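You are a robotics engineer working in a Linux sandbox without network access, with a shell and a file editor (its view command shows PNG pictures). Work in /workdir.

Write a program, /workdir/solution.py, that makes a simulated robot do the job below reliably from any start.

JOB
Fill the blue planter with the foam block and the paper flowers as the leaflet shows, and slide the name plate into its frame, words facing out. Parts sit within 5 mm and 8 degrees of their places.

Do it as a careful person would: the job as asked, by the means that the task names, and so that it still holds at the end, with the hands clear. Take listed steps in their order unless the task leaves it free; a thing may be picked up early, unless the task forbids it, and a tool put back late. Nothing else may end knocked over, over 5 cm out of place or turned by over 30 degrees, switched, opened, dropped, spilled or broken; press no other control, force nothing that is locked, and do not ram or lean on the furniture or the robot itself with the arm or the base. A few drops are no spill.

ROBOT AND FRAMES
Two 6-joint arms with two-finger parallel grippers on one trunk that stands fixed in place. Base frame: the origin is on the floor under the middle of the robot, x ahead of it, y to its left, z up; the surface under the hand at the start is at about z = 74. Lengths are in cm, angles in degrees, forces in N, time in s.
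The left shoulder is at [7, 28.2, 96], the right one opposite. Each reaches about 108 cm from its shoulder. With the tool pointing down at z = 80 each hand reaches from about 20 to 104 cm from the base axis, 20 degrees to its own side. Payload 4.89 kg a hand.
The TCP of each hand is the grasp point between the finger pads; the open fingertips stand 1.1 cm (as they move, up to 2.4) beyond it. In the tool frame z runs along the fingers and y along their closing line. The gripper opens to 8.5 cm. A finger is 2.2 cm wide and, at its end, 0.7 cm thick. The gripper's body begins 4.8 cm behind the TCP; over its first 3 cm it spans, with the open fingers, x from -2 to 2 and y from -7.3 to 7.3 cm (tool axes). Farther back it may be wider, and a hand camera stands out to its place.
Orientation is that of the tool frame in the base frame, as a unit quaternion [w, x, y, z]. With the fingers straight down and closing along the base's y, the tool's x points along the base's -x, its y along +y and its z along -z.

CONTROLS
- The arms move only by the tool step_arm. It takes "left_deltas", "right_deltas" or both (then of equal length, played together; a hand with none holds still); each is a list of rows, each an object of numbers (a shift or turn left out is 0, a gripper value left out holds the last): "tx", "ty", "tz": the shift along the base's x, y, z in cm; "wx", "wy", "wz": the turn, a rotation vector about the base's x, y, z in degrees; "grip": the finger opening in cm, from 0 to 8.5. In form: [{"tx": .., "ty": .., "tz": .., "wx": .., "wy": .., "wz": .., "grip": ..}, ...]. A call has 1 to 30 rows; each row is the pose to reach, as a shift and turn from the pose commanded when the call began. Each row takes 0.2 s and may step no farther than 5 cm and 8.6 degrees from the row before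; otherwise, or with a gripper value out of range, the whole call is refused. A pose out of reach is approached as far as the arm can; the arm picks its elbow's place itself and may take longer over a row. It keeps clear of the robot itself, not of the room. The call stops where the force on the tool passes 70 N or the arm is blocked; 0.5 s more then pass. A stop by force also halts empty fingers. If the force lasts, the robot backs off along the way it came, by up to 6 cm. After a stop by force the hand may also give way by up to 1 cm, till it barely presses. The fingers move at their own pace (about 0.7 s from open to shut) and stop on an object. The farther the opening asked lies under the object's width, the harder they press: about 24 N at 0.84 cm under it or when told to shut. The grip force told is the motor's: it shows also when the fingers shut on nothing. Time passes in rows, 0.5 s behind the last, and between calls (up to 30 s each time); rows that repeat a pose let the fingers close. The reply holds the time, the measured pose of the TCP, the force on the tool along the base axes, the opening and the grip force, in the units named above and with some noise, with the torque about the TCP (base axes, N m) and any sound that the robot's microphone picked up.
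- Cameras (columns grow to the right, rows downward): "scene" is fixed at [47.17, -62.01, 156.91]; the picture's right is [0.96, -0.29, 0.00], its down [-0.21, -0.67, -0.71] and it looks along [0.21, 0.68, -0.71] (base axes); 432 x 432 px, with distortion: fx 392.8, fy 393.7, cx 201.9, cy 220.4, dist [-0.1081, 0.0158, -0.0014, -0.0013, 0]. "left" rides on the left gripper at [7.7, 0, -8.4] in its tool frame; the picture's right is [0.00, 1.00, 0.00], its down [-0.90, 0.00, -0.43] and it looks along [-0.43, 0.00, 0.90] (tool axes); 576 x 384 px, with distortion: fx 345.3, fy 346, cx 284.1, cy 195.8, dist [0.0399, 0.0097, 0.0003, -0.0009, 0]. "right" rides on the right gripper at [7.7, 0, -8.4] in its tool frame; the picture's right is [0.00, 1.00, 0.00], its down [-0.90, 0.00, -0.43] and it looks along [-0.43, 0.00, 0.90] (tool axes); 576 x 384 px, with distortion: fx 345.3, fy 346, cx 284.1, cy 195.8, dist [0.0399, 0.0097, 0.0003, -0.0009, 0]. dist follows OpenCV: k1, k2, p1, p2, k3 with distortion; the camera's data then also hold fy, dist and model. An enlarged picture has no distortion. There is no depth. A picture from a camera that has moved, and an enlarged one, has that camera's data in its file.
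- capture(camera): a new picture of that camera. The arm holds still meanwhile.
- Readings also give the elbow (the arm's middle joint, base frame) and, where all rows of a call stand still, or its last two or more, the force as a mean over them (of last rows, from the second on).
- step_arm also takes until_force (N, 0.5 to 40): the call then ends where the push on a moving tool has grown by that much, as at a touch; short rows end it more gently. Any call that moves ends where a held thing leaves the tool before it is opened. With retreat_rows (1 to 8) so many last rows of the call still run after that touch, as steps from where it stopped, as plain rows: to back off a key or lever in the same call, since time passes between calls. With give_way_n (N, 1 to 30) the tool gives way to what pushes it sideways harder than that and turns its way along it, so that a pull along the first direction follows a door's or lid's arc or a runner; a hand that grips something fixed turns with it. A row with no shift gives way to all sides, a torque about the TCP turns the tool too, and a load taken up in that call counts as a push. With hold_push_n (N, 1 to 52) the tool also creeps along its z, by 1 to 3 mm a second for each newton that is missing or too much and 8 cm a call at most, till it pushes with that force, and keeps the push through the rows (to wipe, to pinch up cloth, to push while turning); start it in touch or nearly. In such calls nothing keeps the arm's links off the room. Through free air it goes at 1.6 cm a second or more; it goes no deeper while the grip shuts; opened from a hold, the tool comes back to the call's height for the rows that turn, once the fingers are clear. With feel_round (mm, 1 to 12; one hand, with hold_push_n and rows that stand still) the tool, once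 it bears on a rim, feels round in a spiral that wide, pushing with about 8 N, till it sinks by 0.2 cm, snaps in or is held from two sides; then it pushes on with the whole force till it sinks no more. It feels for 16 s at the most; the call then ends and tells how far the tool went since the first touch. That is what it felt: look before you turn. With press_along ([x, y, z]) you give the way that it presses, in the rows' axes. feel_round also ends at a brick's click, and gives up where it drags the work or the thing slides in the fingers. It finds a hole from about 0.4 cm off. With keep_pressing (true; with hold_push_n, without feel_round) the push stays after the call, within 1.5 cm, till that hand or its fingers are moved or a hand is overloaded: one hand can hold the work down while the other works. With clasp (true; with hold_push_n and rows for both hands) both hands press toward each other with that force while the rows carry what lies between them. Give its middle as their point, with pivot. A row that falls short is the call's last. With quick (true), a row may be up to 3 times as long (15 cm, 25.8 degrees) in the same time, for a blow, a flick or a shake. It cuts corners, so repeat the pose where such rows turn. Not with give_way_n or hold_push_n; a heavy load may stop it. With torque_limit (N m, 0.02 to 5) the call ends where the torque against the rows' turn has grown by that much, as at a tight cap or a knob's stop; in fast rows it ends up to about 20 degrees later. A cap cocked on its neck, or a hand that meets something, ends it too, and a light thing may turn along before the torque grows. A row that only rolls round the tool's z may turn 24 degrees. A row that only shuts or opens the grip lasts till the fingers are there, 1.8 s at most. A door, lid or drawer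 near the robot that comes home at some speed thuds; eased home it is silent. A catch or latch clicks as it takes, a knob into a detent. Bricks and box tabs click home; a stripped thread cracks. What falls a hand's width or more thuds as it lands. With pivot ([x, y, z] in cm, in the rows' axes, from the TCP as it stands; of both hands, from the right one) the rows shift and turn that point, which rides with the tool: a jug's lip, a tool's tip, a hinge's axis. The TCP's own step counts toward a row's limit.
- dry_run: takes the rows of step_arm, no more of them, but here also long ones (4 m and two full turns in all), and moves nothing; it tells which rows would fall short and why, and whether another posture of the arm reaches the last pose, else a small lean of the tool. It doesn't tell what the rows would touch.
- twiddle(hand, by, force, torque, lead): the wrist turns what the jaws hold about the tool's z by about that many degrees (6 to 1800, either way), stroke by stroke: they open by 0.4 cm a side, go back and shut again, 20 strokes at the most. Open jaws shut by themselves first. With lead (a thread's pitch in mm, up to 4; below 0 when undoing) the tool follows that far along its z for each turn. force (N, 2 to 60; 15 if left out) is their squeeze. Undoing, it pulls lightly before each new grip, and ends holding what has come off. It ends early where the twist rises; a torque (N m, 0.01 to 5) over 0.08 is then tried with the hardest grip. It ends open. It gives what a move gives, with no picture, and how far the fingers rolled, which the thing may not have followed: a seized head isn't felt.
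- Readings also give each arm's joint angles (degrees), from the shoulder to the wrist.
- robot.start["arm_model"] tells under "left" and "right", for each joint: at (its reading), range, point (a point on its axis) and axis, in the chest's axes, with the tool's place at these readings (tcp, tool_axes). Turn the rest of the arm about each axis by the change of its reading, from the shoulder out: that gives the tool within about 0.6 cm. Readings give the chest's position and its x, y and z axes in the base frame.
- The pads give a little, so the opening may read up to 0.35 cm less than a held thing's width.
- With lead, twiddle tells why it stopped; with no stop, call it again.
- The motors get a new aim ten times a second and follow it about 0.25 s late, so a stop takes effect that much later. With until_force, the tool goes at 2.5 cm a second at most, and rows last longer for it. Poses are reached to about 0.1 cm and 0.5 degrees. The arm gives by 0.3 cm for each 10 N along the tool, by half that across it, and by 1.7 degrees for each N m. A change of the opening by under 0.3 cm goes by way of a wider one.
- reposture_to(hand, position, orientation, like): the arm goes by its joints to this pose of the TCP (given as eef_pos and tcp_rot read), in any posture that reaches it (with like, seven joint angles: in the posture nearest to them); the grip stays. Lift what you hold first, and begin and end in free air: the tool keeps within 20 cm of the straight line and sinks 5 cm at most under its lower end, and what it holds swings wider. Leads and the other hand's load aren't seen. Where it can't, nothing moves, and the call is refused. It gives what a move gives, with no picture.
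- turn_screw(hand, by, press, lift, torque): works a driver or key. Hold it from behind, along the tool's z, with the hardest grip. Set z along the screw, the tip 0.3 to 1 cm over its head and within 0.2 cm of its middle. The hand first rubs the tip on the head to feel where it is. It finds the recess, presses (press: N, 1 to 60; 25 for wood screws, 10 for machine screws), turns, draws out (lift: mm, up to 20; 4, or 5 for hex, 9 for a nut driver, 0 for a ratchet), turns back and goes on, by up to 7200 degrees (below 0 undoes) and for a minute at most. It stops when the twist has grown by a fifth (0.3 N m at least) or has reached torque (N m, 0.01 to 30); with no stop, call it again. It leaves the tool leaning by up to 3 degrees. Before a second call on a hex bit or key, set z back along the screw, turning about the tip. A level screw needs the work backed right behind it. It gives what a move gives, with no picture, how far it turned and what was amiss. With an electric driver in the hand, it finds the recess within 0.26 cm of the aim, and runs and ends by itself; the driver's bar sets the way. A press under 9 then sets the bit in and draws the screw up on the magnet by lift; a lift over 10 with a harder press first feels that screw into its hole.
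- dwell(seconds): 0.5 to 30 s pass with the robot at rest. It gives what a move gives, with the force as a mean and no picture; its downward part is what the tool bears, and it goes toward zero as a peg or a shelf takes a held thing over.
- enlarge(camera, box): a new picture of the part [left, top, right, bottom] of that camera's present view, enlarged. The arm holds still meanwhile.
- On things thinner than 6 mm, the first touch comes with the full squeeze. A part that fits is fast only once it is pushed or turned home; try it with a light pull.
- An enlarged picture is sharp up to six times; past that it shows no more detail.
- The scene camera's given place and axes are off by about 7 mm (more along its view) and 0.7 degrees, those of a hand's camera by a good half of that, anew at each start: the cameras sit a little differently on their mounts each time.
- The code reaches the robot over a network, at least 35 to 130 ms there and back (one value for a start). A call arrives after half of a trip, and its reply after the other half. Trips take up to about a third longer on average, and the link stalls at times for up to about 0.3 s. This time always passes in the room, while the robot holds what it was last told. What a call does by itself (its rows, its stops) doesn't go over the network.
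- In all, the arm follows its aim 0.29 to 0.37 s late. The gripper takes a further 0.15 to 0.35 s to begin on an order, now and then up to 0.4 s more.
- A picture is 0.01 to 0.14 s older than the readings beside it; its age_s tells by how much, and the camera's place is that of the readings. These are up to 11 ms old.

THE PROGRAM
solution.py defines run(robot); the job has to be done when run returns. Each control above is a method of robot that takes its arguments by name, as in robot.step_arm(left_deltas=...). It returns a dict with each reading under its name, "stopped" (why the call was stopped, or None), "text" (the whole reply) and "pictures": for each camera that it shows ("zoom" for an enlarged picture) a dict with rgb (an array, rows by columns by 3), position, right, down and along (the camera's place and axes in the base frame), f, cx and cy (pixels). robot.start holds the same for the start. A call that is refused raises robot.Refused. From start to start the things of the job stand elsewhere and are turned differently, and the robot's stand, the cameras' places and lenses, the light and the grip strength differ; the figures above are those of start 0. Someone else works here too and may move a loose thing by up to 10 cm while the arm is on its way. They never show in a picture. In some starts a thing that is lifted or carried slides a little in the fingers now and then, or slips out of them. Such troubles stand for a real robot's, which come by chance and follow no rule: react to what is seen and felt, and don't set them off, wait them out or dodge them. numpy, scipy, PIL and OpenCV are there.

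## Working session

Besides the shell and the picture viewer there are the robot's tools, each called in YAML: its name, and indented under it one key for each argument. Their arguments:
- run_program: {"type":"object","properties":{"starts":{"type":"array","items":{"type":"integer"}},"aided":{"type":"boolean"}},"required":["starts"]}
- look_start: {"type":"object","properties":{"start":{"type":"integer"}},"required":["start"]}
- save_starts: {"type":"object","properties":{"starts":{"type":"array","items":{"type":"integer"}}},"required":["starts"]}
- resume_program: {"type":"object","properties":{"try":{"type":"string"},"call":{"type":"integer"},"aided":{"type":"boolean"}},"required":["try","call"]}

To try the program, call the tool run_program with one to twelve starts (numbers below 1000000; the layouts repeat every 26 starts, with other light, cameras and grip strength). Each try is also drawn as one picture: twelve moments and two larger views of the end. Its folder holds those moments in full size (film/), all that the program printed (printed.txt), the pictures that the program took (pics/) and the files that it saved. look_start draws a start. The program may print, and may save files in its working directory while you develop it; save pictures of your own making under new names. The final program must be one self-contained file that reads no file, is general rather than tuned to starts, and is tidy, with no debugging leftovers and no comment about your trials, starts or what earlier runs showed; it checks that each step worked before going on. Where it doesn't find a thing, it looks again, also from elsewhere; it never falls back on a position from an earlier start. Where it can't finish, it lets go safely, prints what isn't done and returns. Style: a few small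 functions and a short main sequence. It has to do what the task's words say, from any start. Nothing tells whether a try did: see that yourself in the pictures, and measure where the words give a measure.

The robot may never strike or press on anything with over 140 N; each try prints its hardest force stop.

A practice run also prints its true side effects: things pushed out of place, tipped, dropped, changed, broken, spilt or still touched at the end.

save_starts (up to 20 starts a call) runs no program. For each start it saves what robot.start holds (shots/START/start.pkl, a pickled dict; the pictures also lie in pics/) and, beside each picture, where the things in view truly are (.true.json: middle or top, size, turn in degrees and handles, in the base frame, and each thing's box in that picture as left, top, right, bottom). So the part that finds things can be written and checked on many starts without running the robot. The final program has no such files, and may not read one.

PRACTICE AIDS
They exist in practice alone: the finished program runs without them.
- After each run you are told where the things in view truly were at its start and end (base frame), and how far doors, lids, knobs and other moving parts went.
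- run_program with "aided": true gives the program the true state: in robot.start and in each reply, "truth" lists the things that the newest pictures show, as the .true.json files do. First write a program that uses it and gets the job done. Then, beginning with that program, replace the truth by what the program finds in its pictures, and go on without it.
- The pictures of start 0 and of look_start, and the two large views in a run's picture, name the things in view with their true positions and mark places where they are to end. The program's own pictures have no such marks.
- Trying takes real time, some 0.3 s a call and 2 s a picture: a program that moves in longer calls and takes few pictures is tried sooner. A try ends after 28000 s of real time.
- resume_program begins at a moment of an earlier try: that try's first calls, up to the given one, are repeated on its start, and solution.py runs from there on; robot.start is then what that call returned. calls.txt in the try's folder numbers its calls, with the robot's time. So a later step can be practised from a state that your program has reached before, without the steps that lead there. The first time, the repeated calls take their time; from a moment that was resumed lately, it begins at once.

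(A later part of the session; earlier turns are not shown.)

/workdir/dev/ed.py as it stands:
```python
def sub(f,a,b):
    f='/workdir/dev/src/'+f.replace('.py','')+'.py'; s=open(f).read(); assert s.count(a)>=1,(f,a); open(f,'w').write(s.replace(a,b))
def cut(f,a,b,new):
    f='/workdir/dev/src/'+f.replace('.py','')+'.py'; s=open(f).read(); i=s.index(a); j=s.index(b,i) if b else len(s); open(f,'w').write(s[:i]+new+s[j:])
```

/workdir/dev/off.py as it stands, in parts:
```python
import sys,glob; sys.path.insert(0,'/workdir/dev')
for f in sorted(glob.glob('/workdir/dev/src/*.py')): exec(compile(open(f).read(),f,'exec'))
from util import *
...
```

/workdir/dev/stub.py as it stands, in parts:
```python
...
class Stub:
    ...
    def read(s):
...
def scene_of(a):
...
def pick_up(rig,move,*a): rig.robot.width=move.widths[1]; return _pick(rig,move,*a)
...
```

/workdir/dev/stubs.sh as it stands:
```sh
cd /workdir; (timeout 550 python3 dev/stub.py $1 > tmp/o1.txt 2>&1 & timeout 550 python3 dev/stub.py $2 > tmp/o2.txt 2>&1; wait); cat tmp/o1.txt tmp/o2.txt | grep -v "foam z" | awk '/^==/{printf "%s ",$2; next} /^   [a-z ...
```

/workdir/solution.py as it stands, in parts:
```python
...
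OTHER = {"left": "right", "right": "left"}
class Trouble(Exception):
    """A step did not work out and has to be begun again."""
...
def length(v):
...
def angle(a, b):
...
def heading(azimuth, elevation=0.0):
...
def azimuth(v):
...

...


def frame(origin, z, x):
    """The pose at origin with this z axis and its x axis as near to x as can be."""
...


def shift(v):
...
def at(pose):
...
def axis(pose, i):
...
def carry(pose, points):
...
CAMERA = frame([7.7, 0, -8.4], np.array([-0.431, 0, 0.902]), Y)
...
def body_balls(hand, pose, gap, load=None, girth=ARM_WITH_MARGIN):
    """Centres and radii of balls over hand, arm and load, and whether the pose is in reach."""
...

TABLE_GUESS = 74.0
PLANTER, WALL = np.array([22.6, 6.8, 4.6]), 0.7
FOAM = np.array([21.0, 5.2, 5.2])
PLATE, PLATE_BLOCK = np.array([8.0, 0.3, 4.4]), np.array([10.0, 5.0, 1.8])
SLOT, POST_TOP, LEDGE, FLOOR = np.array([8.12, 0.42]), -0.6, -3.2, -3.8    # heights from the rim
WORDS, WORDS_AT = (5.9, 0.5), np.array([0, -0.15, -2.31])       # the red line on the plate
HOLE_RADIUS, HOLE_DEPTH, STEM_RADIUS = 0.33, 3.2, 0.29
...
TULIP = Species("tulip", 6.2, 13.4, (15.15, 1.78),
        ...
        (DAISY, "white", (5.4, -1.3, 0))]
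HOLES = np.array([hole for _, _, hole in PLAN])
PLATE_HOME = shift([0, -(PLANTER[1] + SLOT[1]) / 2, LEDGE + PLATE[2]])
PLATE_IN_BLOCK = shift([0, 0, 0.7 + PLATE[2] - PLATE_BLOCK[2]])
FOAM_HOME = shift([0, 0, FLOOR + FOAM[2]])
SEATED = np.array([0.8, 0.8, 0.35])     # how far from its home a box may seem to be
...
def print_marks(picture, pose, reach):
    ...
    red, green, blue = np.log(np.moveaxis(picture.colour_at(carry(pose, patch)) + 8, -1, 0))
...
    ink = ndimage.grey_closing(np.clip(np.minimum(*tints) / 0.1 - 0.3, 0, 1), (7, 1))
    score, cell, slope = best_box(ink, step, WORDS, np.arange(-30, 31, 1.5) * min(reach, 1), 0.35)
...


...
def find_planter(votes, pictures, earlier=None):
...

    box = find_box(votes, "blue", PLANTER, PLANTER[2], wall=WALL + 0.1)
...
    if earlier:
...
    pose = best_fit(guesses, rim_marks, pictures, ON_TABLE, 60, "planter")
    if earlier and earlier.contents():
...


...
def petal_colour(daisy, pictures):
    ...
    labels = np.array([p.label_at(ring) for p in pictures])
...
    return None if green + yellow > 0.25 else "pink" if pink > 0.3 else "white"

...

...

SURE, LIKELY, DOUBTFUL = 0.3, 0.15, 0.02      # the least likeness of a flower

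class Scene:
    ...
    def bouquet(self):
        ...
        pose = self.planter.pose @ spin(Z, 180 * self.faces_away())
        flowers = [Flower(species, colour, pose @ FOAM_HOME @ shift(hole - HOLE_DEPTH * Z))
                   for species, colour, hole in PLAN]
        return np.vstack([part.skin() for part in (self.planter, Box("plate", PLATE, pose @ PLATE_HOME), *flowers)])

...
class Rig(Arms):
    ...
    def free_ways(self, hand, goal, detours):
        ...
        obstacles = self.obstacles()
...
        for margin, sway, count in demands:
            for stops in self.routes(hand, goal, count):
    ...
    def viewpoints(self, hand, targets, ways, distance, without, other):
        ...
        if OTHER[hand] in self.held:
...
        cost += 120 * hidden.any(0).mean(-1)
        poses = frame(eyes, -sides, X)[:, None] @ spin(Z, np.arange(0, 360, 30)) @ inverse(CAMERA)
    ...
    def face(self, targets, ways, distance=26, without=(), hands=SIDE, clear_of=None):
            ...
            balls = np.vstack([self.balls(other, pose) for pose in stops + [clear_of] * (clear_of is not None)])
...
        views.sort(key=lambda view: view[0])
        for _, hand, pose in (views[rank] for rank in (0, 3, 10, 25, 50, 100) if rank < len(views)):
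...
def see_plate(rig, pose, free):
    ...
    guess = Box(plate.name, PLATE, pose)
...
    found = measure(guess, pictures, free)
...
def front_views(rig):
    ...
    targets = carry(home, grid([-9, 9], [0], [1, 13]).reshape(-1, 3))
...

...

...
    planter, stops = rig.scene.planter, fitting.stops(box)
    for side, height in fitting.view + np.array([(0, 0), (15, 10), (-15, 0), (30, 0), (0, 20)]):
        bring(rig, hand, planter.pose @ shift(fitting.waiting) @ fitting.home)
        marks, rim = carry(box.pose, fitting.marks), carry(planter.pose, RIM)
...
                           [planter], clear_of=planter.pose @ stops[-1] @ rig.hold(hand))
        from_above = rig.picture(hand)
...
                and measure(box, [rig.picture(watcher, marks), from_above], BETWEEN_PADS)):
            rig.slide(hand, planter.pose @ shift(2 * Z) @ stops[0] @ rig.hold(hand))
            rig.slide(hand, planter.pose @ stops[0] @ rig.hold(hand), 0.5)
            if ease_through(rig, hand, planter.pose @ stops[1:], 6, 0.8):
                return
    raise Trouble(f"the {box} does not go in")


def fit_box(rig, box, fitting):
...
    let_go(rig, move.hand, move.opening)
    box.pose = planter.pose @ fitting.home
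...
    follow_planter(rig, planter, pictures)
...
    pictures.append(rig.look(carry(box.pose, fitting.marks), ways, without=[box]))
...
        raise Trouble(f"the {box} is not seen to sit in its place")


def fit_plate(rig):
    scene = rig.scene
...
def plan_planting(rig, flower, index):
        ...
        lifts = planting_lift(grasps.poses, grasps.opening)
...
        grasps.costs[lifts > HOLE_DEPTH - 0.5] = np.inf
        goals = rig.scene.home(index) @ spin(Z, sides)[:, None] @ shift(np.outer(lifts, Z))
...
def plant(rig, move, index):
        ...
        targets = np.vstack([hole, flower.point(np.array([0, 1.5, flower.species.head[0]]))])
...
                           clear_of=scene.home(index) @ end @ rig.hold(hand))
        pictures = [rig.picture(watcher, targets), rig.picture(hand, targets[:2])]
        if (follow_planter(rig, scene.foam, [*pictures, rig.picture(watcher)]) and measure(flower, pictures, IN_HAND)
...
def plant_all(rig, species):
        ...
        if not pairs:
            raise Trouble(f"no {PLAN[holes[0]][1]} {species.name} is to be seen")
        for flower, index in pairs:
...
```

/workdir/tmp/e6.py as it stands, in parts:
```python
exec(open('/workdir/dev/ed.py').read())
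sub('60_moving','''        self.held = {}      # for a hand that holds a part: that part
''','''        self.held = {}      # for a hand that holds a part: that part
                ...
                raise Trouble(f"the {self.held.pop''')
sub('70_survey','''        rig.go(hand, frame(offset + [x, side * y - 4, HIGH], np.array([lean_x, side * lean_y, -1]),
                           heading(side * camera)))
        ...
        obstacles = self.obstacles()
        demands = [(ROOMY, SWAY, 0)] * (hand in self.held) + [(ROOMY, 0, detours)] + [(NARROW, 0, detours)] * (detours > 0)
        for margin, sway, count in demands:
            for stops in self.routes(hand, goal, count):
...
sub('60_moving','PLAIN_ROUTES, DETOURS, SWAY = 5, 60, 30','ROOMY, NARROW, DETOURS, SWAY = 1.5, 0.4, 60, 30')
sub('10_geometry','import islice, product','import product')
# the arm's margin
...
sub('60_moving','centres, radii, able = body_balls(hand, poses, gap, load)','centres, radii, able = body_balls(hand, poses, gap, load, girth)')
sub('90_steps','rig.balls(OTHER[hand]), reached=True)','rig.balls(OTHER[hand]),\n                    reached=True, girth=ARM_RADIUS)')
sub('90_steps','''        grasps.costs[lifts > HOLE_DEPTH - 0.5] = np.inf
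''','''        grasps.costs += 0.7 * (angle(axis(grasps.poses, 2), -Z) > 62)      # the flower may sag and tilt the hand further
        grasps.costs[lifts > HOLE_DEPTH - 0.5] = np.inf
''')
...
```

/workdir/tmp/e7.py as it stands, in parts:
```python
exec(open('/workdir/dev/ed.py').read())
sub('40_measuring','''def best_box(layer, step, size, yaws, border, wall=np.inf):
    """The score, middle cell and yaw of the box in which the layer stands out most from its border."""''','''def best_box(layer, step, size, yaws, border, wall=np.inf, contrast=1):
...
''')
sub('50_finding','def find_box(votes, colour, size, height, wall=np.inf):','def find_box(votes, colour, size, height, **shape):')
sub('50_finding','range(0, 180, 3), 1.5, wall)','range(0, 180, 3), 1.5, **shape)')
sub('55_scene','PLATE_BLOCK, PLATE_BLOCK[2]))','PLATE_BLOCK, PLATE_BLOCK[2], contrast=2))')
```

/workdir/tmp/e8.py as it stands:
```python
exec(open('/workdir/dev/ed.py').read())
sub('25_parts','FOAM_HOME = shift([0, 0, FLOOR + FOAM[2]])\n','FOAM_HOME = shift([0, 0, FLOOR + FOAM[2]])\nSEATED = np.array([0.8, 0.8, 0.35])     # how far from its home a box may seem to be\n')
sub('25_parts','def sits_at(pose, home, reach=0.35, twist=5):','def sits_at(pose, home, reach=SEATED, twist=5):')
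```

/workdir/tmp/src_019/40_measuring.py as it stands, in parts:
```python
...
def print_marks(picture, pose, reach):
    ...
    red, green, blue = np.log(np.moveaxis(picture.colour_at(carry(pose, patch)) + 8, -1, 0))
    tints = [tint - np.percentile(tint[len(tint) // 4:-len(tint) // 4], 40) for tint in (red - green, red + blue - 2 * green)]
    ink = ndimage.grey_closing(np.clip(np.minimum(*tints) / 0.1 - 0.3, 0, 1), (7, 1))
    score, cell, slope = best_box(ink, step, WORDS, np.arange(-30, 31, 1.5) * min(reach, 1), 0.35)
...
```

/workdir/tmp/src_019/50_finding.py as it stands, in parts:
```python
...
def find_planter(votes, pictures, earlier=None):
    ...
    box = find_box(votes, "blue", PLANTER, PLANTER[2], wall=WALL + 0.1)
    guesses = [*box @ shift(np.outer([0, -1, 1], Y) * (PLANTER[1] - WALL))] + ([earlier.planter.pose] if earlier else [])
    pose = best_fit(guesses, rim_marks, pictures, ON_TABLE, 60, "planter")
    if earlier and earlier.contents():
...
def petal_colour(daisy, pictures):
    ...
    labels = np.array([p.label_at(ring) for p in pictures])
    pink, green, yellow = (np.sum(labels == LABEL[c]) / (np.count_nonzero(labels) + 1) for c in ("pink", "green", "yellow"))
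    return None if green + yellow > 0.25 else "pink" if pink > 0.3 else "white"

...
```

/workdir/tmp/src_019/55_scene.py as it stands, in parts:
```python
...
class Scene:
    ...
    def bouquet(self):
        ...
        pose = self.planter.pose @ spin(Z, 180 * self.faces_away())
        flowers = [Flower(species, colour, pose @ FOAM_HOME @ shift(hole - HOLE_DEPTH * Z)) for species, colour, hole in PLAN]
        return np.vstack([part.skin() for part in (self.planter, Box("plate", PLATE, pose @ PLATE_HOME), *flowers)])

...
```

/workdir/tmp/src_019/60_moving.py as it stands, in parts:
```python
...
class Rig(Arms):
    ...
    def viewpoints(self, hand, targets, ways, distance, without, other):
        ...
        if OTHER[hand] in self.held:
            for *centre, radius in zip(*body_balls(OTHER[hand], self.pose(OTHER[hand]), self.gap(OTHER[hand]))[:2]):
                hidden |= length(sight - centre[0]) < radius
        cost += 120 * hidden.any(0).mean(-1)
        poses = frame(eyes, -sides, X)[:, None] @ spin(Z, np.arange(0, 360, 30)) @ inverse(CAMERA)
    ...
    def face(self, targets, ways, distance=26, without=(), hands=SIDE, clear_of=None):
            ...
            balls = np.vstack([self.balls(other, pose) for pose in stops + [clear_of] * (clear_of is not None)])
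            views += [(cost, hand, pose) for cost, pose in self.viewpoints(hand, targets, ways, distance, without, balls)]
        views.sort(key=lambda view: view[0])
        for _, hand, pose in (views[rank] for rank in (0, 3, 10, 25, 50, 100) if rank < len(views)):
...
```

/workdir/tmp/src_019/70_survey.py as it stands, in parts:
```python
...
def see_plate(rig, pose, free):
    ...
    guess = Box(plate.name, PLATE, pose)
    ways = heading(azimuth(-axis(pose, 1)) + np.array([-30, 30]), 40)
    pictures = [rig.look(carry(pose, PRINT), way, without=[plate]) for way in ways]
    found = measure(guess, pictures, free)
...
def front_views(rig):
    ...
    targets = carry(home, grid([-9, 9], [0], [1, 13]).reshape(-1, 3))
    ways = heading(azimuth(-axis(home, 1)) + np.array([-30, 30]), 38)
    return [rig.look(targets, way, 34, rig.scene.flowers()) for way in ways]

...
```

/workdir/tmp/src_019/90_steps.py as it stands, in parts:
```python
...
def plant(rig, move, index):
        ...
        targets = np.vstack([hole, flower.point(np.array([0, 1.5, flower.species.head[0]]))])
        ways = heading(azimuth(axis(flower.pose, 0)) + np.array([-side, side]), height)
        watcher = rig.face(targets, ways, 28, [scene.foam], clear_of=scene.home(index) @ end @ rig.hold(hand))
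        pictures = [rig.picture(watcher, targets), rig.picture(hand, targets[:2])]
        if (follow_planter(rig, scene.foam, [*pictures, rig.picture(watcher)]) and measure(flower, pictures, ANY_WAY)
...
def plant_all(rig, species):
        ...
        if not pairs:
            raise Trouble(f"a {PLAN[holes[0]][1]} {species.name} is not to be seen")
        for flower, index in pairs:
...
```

```bash
cd /workdir
cat > dev/final.py <<'E'
import glob,re,ast
parts=[open(f).read().strip('\n') for f in sorted(glob.glob('/workdir/dev/src/*.py'))]
src=re.sub(r'^ *note\(.*\n','','\n\n\n'.join(parts)+'\n',flags=re.M)
assert 'note' not in src; tree=ast.parse(src); open('/workdir/solution.py','w').write(src)
print('lines',src.count('\n'),'long',[(i,len(l)) for i,l in enumerate(src.split('\n'),1) if len(l)>120])
names=[n.name for n in ast.walk(tree) if isinstance(n,(ast.FunctionDef,ast.ClassDef))]+[n.id for n in ast.walk(tree) if isinstance(n,ast.Name) and isinstance(n.ctx,ast.Store)]+[a.asname or a.name for n in ast.walk(tree) if isinstance(n,(ast.Import,ast.ImportFrom)) for a in n.names]
print('used once:',sorted({n for n in names if len(re.findall(r'\b'+n+r'\b',src))<2}))
for f in ast.walk(tree):
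    if isinstance(f,ast.FunctionDef):
        st={n.id for n in ast.walk(f) if isinstance(n,ast.Name) and isinstance(n.ctx,ast.Store)}|{a.arg for a in f.args.args}; ld={n.id for n in ast.walk(f) if isinstance(n,ast.Name) and isinstance(n.ctx,ast.Load)}
        if st-ld-{'_'}: print('unused in',f.name,st-ld)
print('longest',sorted([(f.end_lineno-f.lineno+1,f.name) for f in ast.walk(tree) if isinstance(f,ast.FunctionDef)])[-8:])
E
cat > tmp/e9.py <<'E'
exec(open('/workdir/dev/ed.py').read())
sub('40_measuring','''    tints = [tint - np.percentile(tint[len(tint) // 4:-len(tint) // 4], 40) for tint in (red - green, red + blue - 2 * green)]
''','''    middle = slice(len(patch) // 4, -len(patch) // 4)
    tints = [tint - np.percentile(tint[middle], 40) for tint in (red - green, red + blue - 2 * green)]
''')
sub('50_finding','''    guesses = [*box @ shift(np.outer([0, -1, 1], Y) * (PLANTER[1] - WALL))] + ([earlier.planter.pose] if earlier else [])
''','''    guesses = list(box @ shift(np.outer([0, -1, 1], Y) * (PLANTER[1] - WALL)))
    if earlier:
        guesses.append(earlier.planter.pose)
''')
sub('50_finding','''    pink, green, yellow = (np.sum(labels == LABEL[c]) / (np.count_nonzero(labels) + 1) for c in ("pink", "green", "yellow"))
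''','''    total = np.count_nonzero(labels) + 1
    pink, green, yellow = (np.sum(labels == LABEL[colour]) / total for colour in ("pink", "green", "yellow"))
''')
sub('55_scene','''        flowers = [Flower(species, colour, pose @ FOAM_HOME @ shift(hole - HOLE_DEPTH * Z)) for species, colour, hole in PLAN]
''','''        flowers = [Flower(species, colour, pose @ FOAM_HOME @ shift(hole - HOLE_DEPTH * Z))
                   for species, colour, hole in PLAN]
''')
sub('60_moving','''        demands = [(ROOMY, SWAY, 0)] * (hand in self.held) + [(ROOMY, 0, detours)] + [(NARROW, 0, detours)] * (detours > 0)
''','''        demands = [(ROOMY, SWAY, 0)] if hand in self.held else []
        demands += [(ROOMY, 0, detours), (NARROW, 0, detours)] if detours else [(ROOMY, 0, 0)]
''')
sub('60_moving','''            views += [(cost, hand, pose) for cost, pose in self.viewpoints(hand, targets, ways, distance, without, balls)]
''','''            options = self.viewpoints(hand, targets, ways, distance, without, balls)
            views += [(cost, hand, pose) for cost, pose in options]
''')
sub('60_moving','''            for *centre, radius in zip(*body_balls(OTHER[hand], self.pose(OTHER[hand]), self.gap(OTHER[hand]))[:2]):
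                hidden |= length(sight - centre[0]) < radius
''','''            for centre, radius in zip(*body_balls(OTHER[hand], self.pose(OTHER[hand]), self.gap(OTHER[hand]))[:2]):
                hidden |= length(sight - centre) < radius
''')
sub('90_steps','''        grasps.costs += 0.7 * (angle(axis(grasps.poses, 2), -Z) > 62)      # the flower may sag and tilt the hand further
''','''        grasps.costs += 0.7 * (angle(axis(grasps.poses, 2), -Z) > 62)   # a sagging flower tilts the hand more
''')
sub('90_steps','f"a {PLAN[holes[0]][1]} {species.name} is not to be seen"','f"no {PLAN[holes[0]][1]} {species.name} is to be seen"')
cut('90_steps','def fit_box','def fit_plate','''def lower_in(rig, hand, box, fitting):
    """Leads the held box into the planter; the other hand first looks at how it is held."""
    planter, stops = rig.scene.planter, fitting.stops(box)
    for side, height in fitting.view + np.array([(0, 0), (15, 10), (-15, 0), (30, 0), (0, 20)]):
        bring(rig, hand, planter.pose @ shift(fitting.waiting) @ fitting.home)
        marks, rim = carry(box.pose, fitting.marks), carry(planter.pose, RIM)
        watcher = rig.face(np.vstack([marks, rim[::2]]), beside(-axis(planter.pose, 1), side, height), 30,
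                           [planter], clear_of=planter.pose @ stops[-1] @ rig.hold(hand))
        from_above = rig.picture(hand)
        if (follow_planter(rig, planter, [rig.picture(watcher, rim), from_above])
                and measure(box, [rig.picture(watcher, marks), from_above], BETWEEN_PADS)):
            rig.slide(hand, planter.pose @ shift(2 * Z) @ stops[0] @ rig.hold(hand))
            rig.slide(hand, planter.pose @ stops[0] @ rig.hold(hand), 0.5)
            if ease_through(rig, hand, planter.pose @ stops[1:], 6, 0.8):
                return
    raise Trouble(f"the {box} does not go in")


def fit_box(rig, box, fitting):
    """Puts the plate or the foam into the planter, and checks that it sits there."""
    planter, is_foam = rig.scene.planter, box is rig.scene.foam
    move = plan_box(rig, box, planter.pose @ fitting.stops(box)[-1], 1.3)
    pick_up(rig, move, ON_TABLE if is_foam else None)
    lower_in(rig, move.hand, box, fitting)
    let_go(rig, move.hand, move.opening)
    box.pose = planter.pose @ fitting.home
    pictures = [rig.picture(OTHER[move.hand], carry(planter.pose, RIM)), rig.picture(move.hand)]
    follow_planter(rig, planter, pictures)
    ways = beside(-axis(planter.pose, 1), *fitting.view)
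    pictures.append(rig.look(carry(box.pose, fitting.marks), ways, without=[box]))
    if not (measure(box, pictures, LOOSE if is_foam else BETWEEN_PADS) and box in rig.scene.contents()):
        raise Trouble(f"the {box} is not seen to sit in its place")


''')
sub('10_geometry','''def frame(origin''','''def beside(way, side, elevation):
    """The two directions so far to the right and to the left of this one, at that elevation."""
    return heading(azimuth(way) + np.array([-side, side]), elevation)


def frame(origin''')
sub('90_steps','''        ways = heading(azimuth(axis(flower.pose, 0)) + np.array([-side, side]), height)
        watcher = rig.face(targets, ways, 28, [scene.foam], clear_of=scene.home(index) @ end @ rig.hold(hand))
''','''        watcher = rig.face(targets, beside(axis(flower.pose, 0), side, height), 28, [scene.foam],
                           clear_of=scene.home(index) @ end @ rig.hold(hand))
''')
sub('70_survey','''    ways = heading(azimuth(-axis(pose, 1)) + np.array([-30, 30]), 40)
    pictures = [rig.look(carry(pose, PRINT), way, without=[plate]) for way in ways]''','''    pictures = [rig.look(carry(pose, PRINT), way, without=[plate]) for way in beside(-axis(pose, 1), 30, 40)]''')
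sub('70_survey','''    ways = heading(azimuth(-axis(home, 1)) + np.array([-30, 30]), 38)
    return [rig.look(targets, way, 34, rig.scene.flowers()) for way in ways]''','''    return [rig.look(targets, way, 34, rig.scene.flowers()) for way in beside(-axis(home, 1), 30, 38)]''')
sub('25_parts','''shift([0, 0, FLOOR + FOAM[2]])''','''shift([0, 0, FLOOR + FOAM[2]])''')
sub('55_scene','SURE, LIKELY','# ---------------------------------------------------------------- the scene\n\nSURE, LIKELY')
sub('70_survey','TABLE_GUESS = 74.0\n','')
sub('25_parts','PLANTER, WALL =','TABLE_GUESS = 74.0\nPLANTER, WALL =')
E
python3 tmp/e9.py; python3 dev/final.py; cat > tmp/d5.py <<'E'
exec(open('/workdir/dev/stub.py').read().split("if __name__")[0])
for a in ('148','150'):
    R=Stub(); rig=Rig(R); rig.scene=scene_of(a); rig.table=74.; t=time.time(); rig.picture=lambda h,*a:(h,(at(rig.pose(h)@CAMERA)).round())
    print(close_views(rig,rig.scene.loose[-3:],40),R.n,round(time.time()-t))
E
python3 tmp/d5.py; bash dev/stubs.sh "142 148 130 133 136" "137 143 147 149 150"
```

```text
lines 1738 long []
used once: ['POST_TOP', 'run']
longest [(20, 'likeness'), (20, 'viewpoints'), (21, 'calibrate'), (21, 'edge_marks'), (22, 'hole_marks'), (22, 'routes'), (23, 'plant'), (27, 'pick_up')]
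[('right', array([ 70., -14.,  97.])), ('right', array([ 50., -17.,  93.])), ('right', array([ 68., -39.,  93.])), ('left', array([97., 10., 93.])), ('left', array([74.,  8., 95.])), ('left', array([ 85., -14.,  95.])), ('right', array([100., -15.,  97.])), ('right', array([76., -5., 93.])), ('right', array([100., -31.,  88.]))] 16 5
[('right', array([ 91., -10.,  95.])), ('right', array([ 73., -16.,  98.])), ('right', array([ 86., -34.,  93.])), ('right', array([ 79., -33.,  93.])), ('right', array([ 54., -43.,  95.])), ('right', array([ 67., -59.,  93.])), ('right', array([ 90., -23.,  97.])), ('right', array([ 66., -23.,  93.])), ('right', array([ 84., -45.,  93.]))] 16 6
142 plr/1/-1.2 for/1/-1.6 ret/r/4.4 yet/r/4.2 ort/l/4.8 ort/r/4.3 put/l/4.8 put/r/4.3 whd/r/2.7 pid/r/3.3 pid/r/2.2 whd/r/3.6 whd/r/2.2 undone [] calls 245 rows 3200 cpu 20 carried 1093 off 0 near edge 0 high 156
148 yet/l/15.6 pid/r/5.6 plr/2/-1.2 fol/1/-1.6 ret/l/4.4 yet/r/4.4 put/l/4.4 ort/l/4.6 ort/l/4.4 whd/r/2.7 pid/l/2.7 whd/r/3.2 undone [] calls 224 rows 2875 cpu 20 carried 958 off 0 near edge 6 high 116
130 yet/l/4.8 plr/1/-1.2 fol/1/-1.6 ret/l/4.5 yet/l/4.4 put/l/4.5 ort/l/4.4 whd/r/2.7 pid/r/2.7 whd/r/2.7 undone [] calls 187 rows 2416 cpu 18 carried 827 off 3 near edge 32 high 96
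133 yet/r/15.4 plr/1/-1.2 for/1/-1.6 yet/l/4.4 ort/r/4.4 ret/l/10.1 ret/r/4.4 put/l/4.4 whd/r/3.2 pid/r/3.2 whd/r/2.7 undone [] calls 199 rows 2606 cpu 17 carried 978 off 2 near edge 36 high 156
136 plr/0/-2.8 ort/r/15.6 plr/1/-1.2 for/1/-1.6 ret/l/4.4 put/r/4.5 ort/r/4.4 yet/l/4.8 yet/r/4.4 whd/r/2.7 pid/r/3.2 whd/r/2.7 undone [] calls 216 rows 2687 cpu 18 carried 940 off 0 near edge 30 high 22
137 ort/r/4.8 plr/1/-1.2 fol/1/-1.6 ret/l/4.4 yet/l/4.5 put/l/4.5 ort/r/4.4 whd/r/3.2 pid/r/2.7 whd/r/2.7 undone [] calls 190 rows 2424 cpu 16 carried 799 off 7 near edge 13 high 75
143 ret/l/4.8 plr/1/-1.2 for/1/-1.6 ret/l/4.4 yet/r/4.6 put/l/4.3 ort/l/4.4 whd/r/3.2 pid/r/2.7 whd/r/2.7 undone [] calls 193 rows 2538 cpu 17 carried 875 off 0 near edge 0 high 200
147 ret/r/4.8 plr/1/-1.2 for/1/-1.6 ret/r/4.4 yet/l/4.5 put/l/4.5 ort/l/15.6 ort/r/4.4 whd/r/2.7 whd/l/3.2 pid/r/3.6 pid/r/2.7 undone [] calls 212 rows 2729 cpu 19 carried 965 off 1 near edge 67 high 195
149 yet/r/4.7 ret/r/4.7 plr/0/-2.8 plr/1/-1.2 for/1/-1.6 ret/r/4.4 yet/r/4.4 put/l/4.4 ort/r/4.4 whd/r/2.7 pid/l/2.7 whd/r/2.7 undone [] calls 222 rows 2863 cpu 15 carried 936 off 0 near edge 24 high 0
150 ort/r/4.9 plr/1/-1.2 for/1/-1.6 ret/r/4.4 yet/r/4.3 put/r/4.4 ort/r/4.4 whd/r/3.2 pid/r/2.7 whd/r/3.6 whd/r/2.7 undone [] calls 205 rows 2662 cpu 18 carried 924 off 0 near edge 0 high 144
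```

```bash
cd /workdir; cat > tmp/e10.py <<'E'
exec(open('/workdir/dev/ed.py').read())
sub('90_steps','''        grasps.costs += 0.7 * (angle(axis(grasps.poses, 2), -Z) > 62)   # a sagging flower tilts the hand more
''','''        if flower.species is TULIP:     # it sags in the fingers, so that the hand comes to lie flatter
            grasps.costs += 0.7 * (angle(axis(grasps.poses, 2), -Z) > 62)
''')
sub('25_parts','SLOT, POST_TOP, LEDGE, FLOOR = np.array([8.12, 0.42]), -0.6, -3.2, -3.8    # heights from the rim','SLOT, LEDGE, FLOOR = 0.42, -3.2, -3.8       # the frame\'s slot; its ledge and the floor, from the rim')
sub('25_parts','(PLANTER[1] + SLOT[1])','(PLANTER[1] + SLOT)')
E
python3 tmp/e10.py; grep -n "SLOT" dev/src/*; python3 dev/final.py; python3 dev/stub.py 130 | tail -2; cp -r dev/src tmp/src_021; cp solution.py tmp/solution_021.py
```

```text
dev/src/25_parts.py:7:SLOT, LEDGE, FLOOR = 0.42, -3.2, -3.8       # the frame's slot; its ledge and the floor, from the rim
dev/src/25_parts.py:50:PLATE_HOME = shift([0, -(PLANTER[1] + SLOT) / 2, LEDGE + PLATE[2]])
lines 1739 long []
used once: ['run']
longest [(20, 'likeness'), (20, 'viewpoints'), (21, 'calibrate'), (21, 'edge_marks'), (22, 'hole_marks'), (22, 'routes'), (23, 'plant'), (27, 'pick_up')]
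undone []
calls 187 rows 2421 cpu 16 carried 832 off 3 near edge 32 high 96
```

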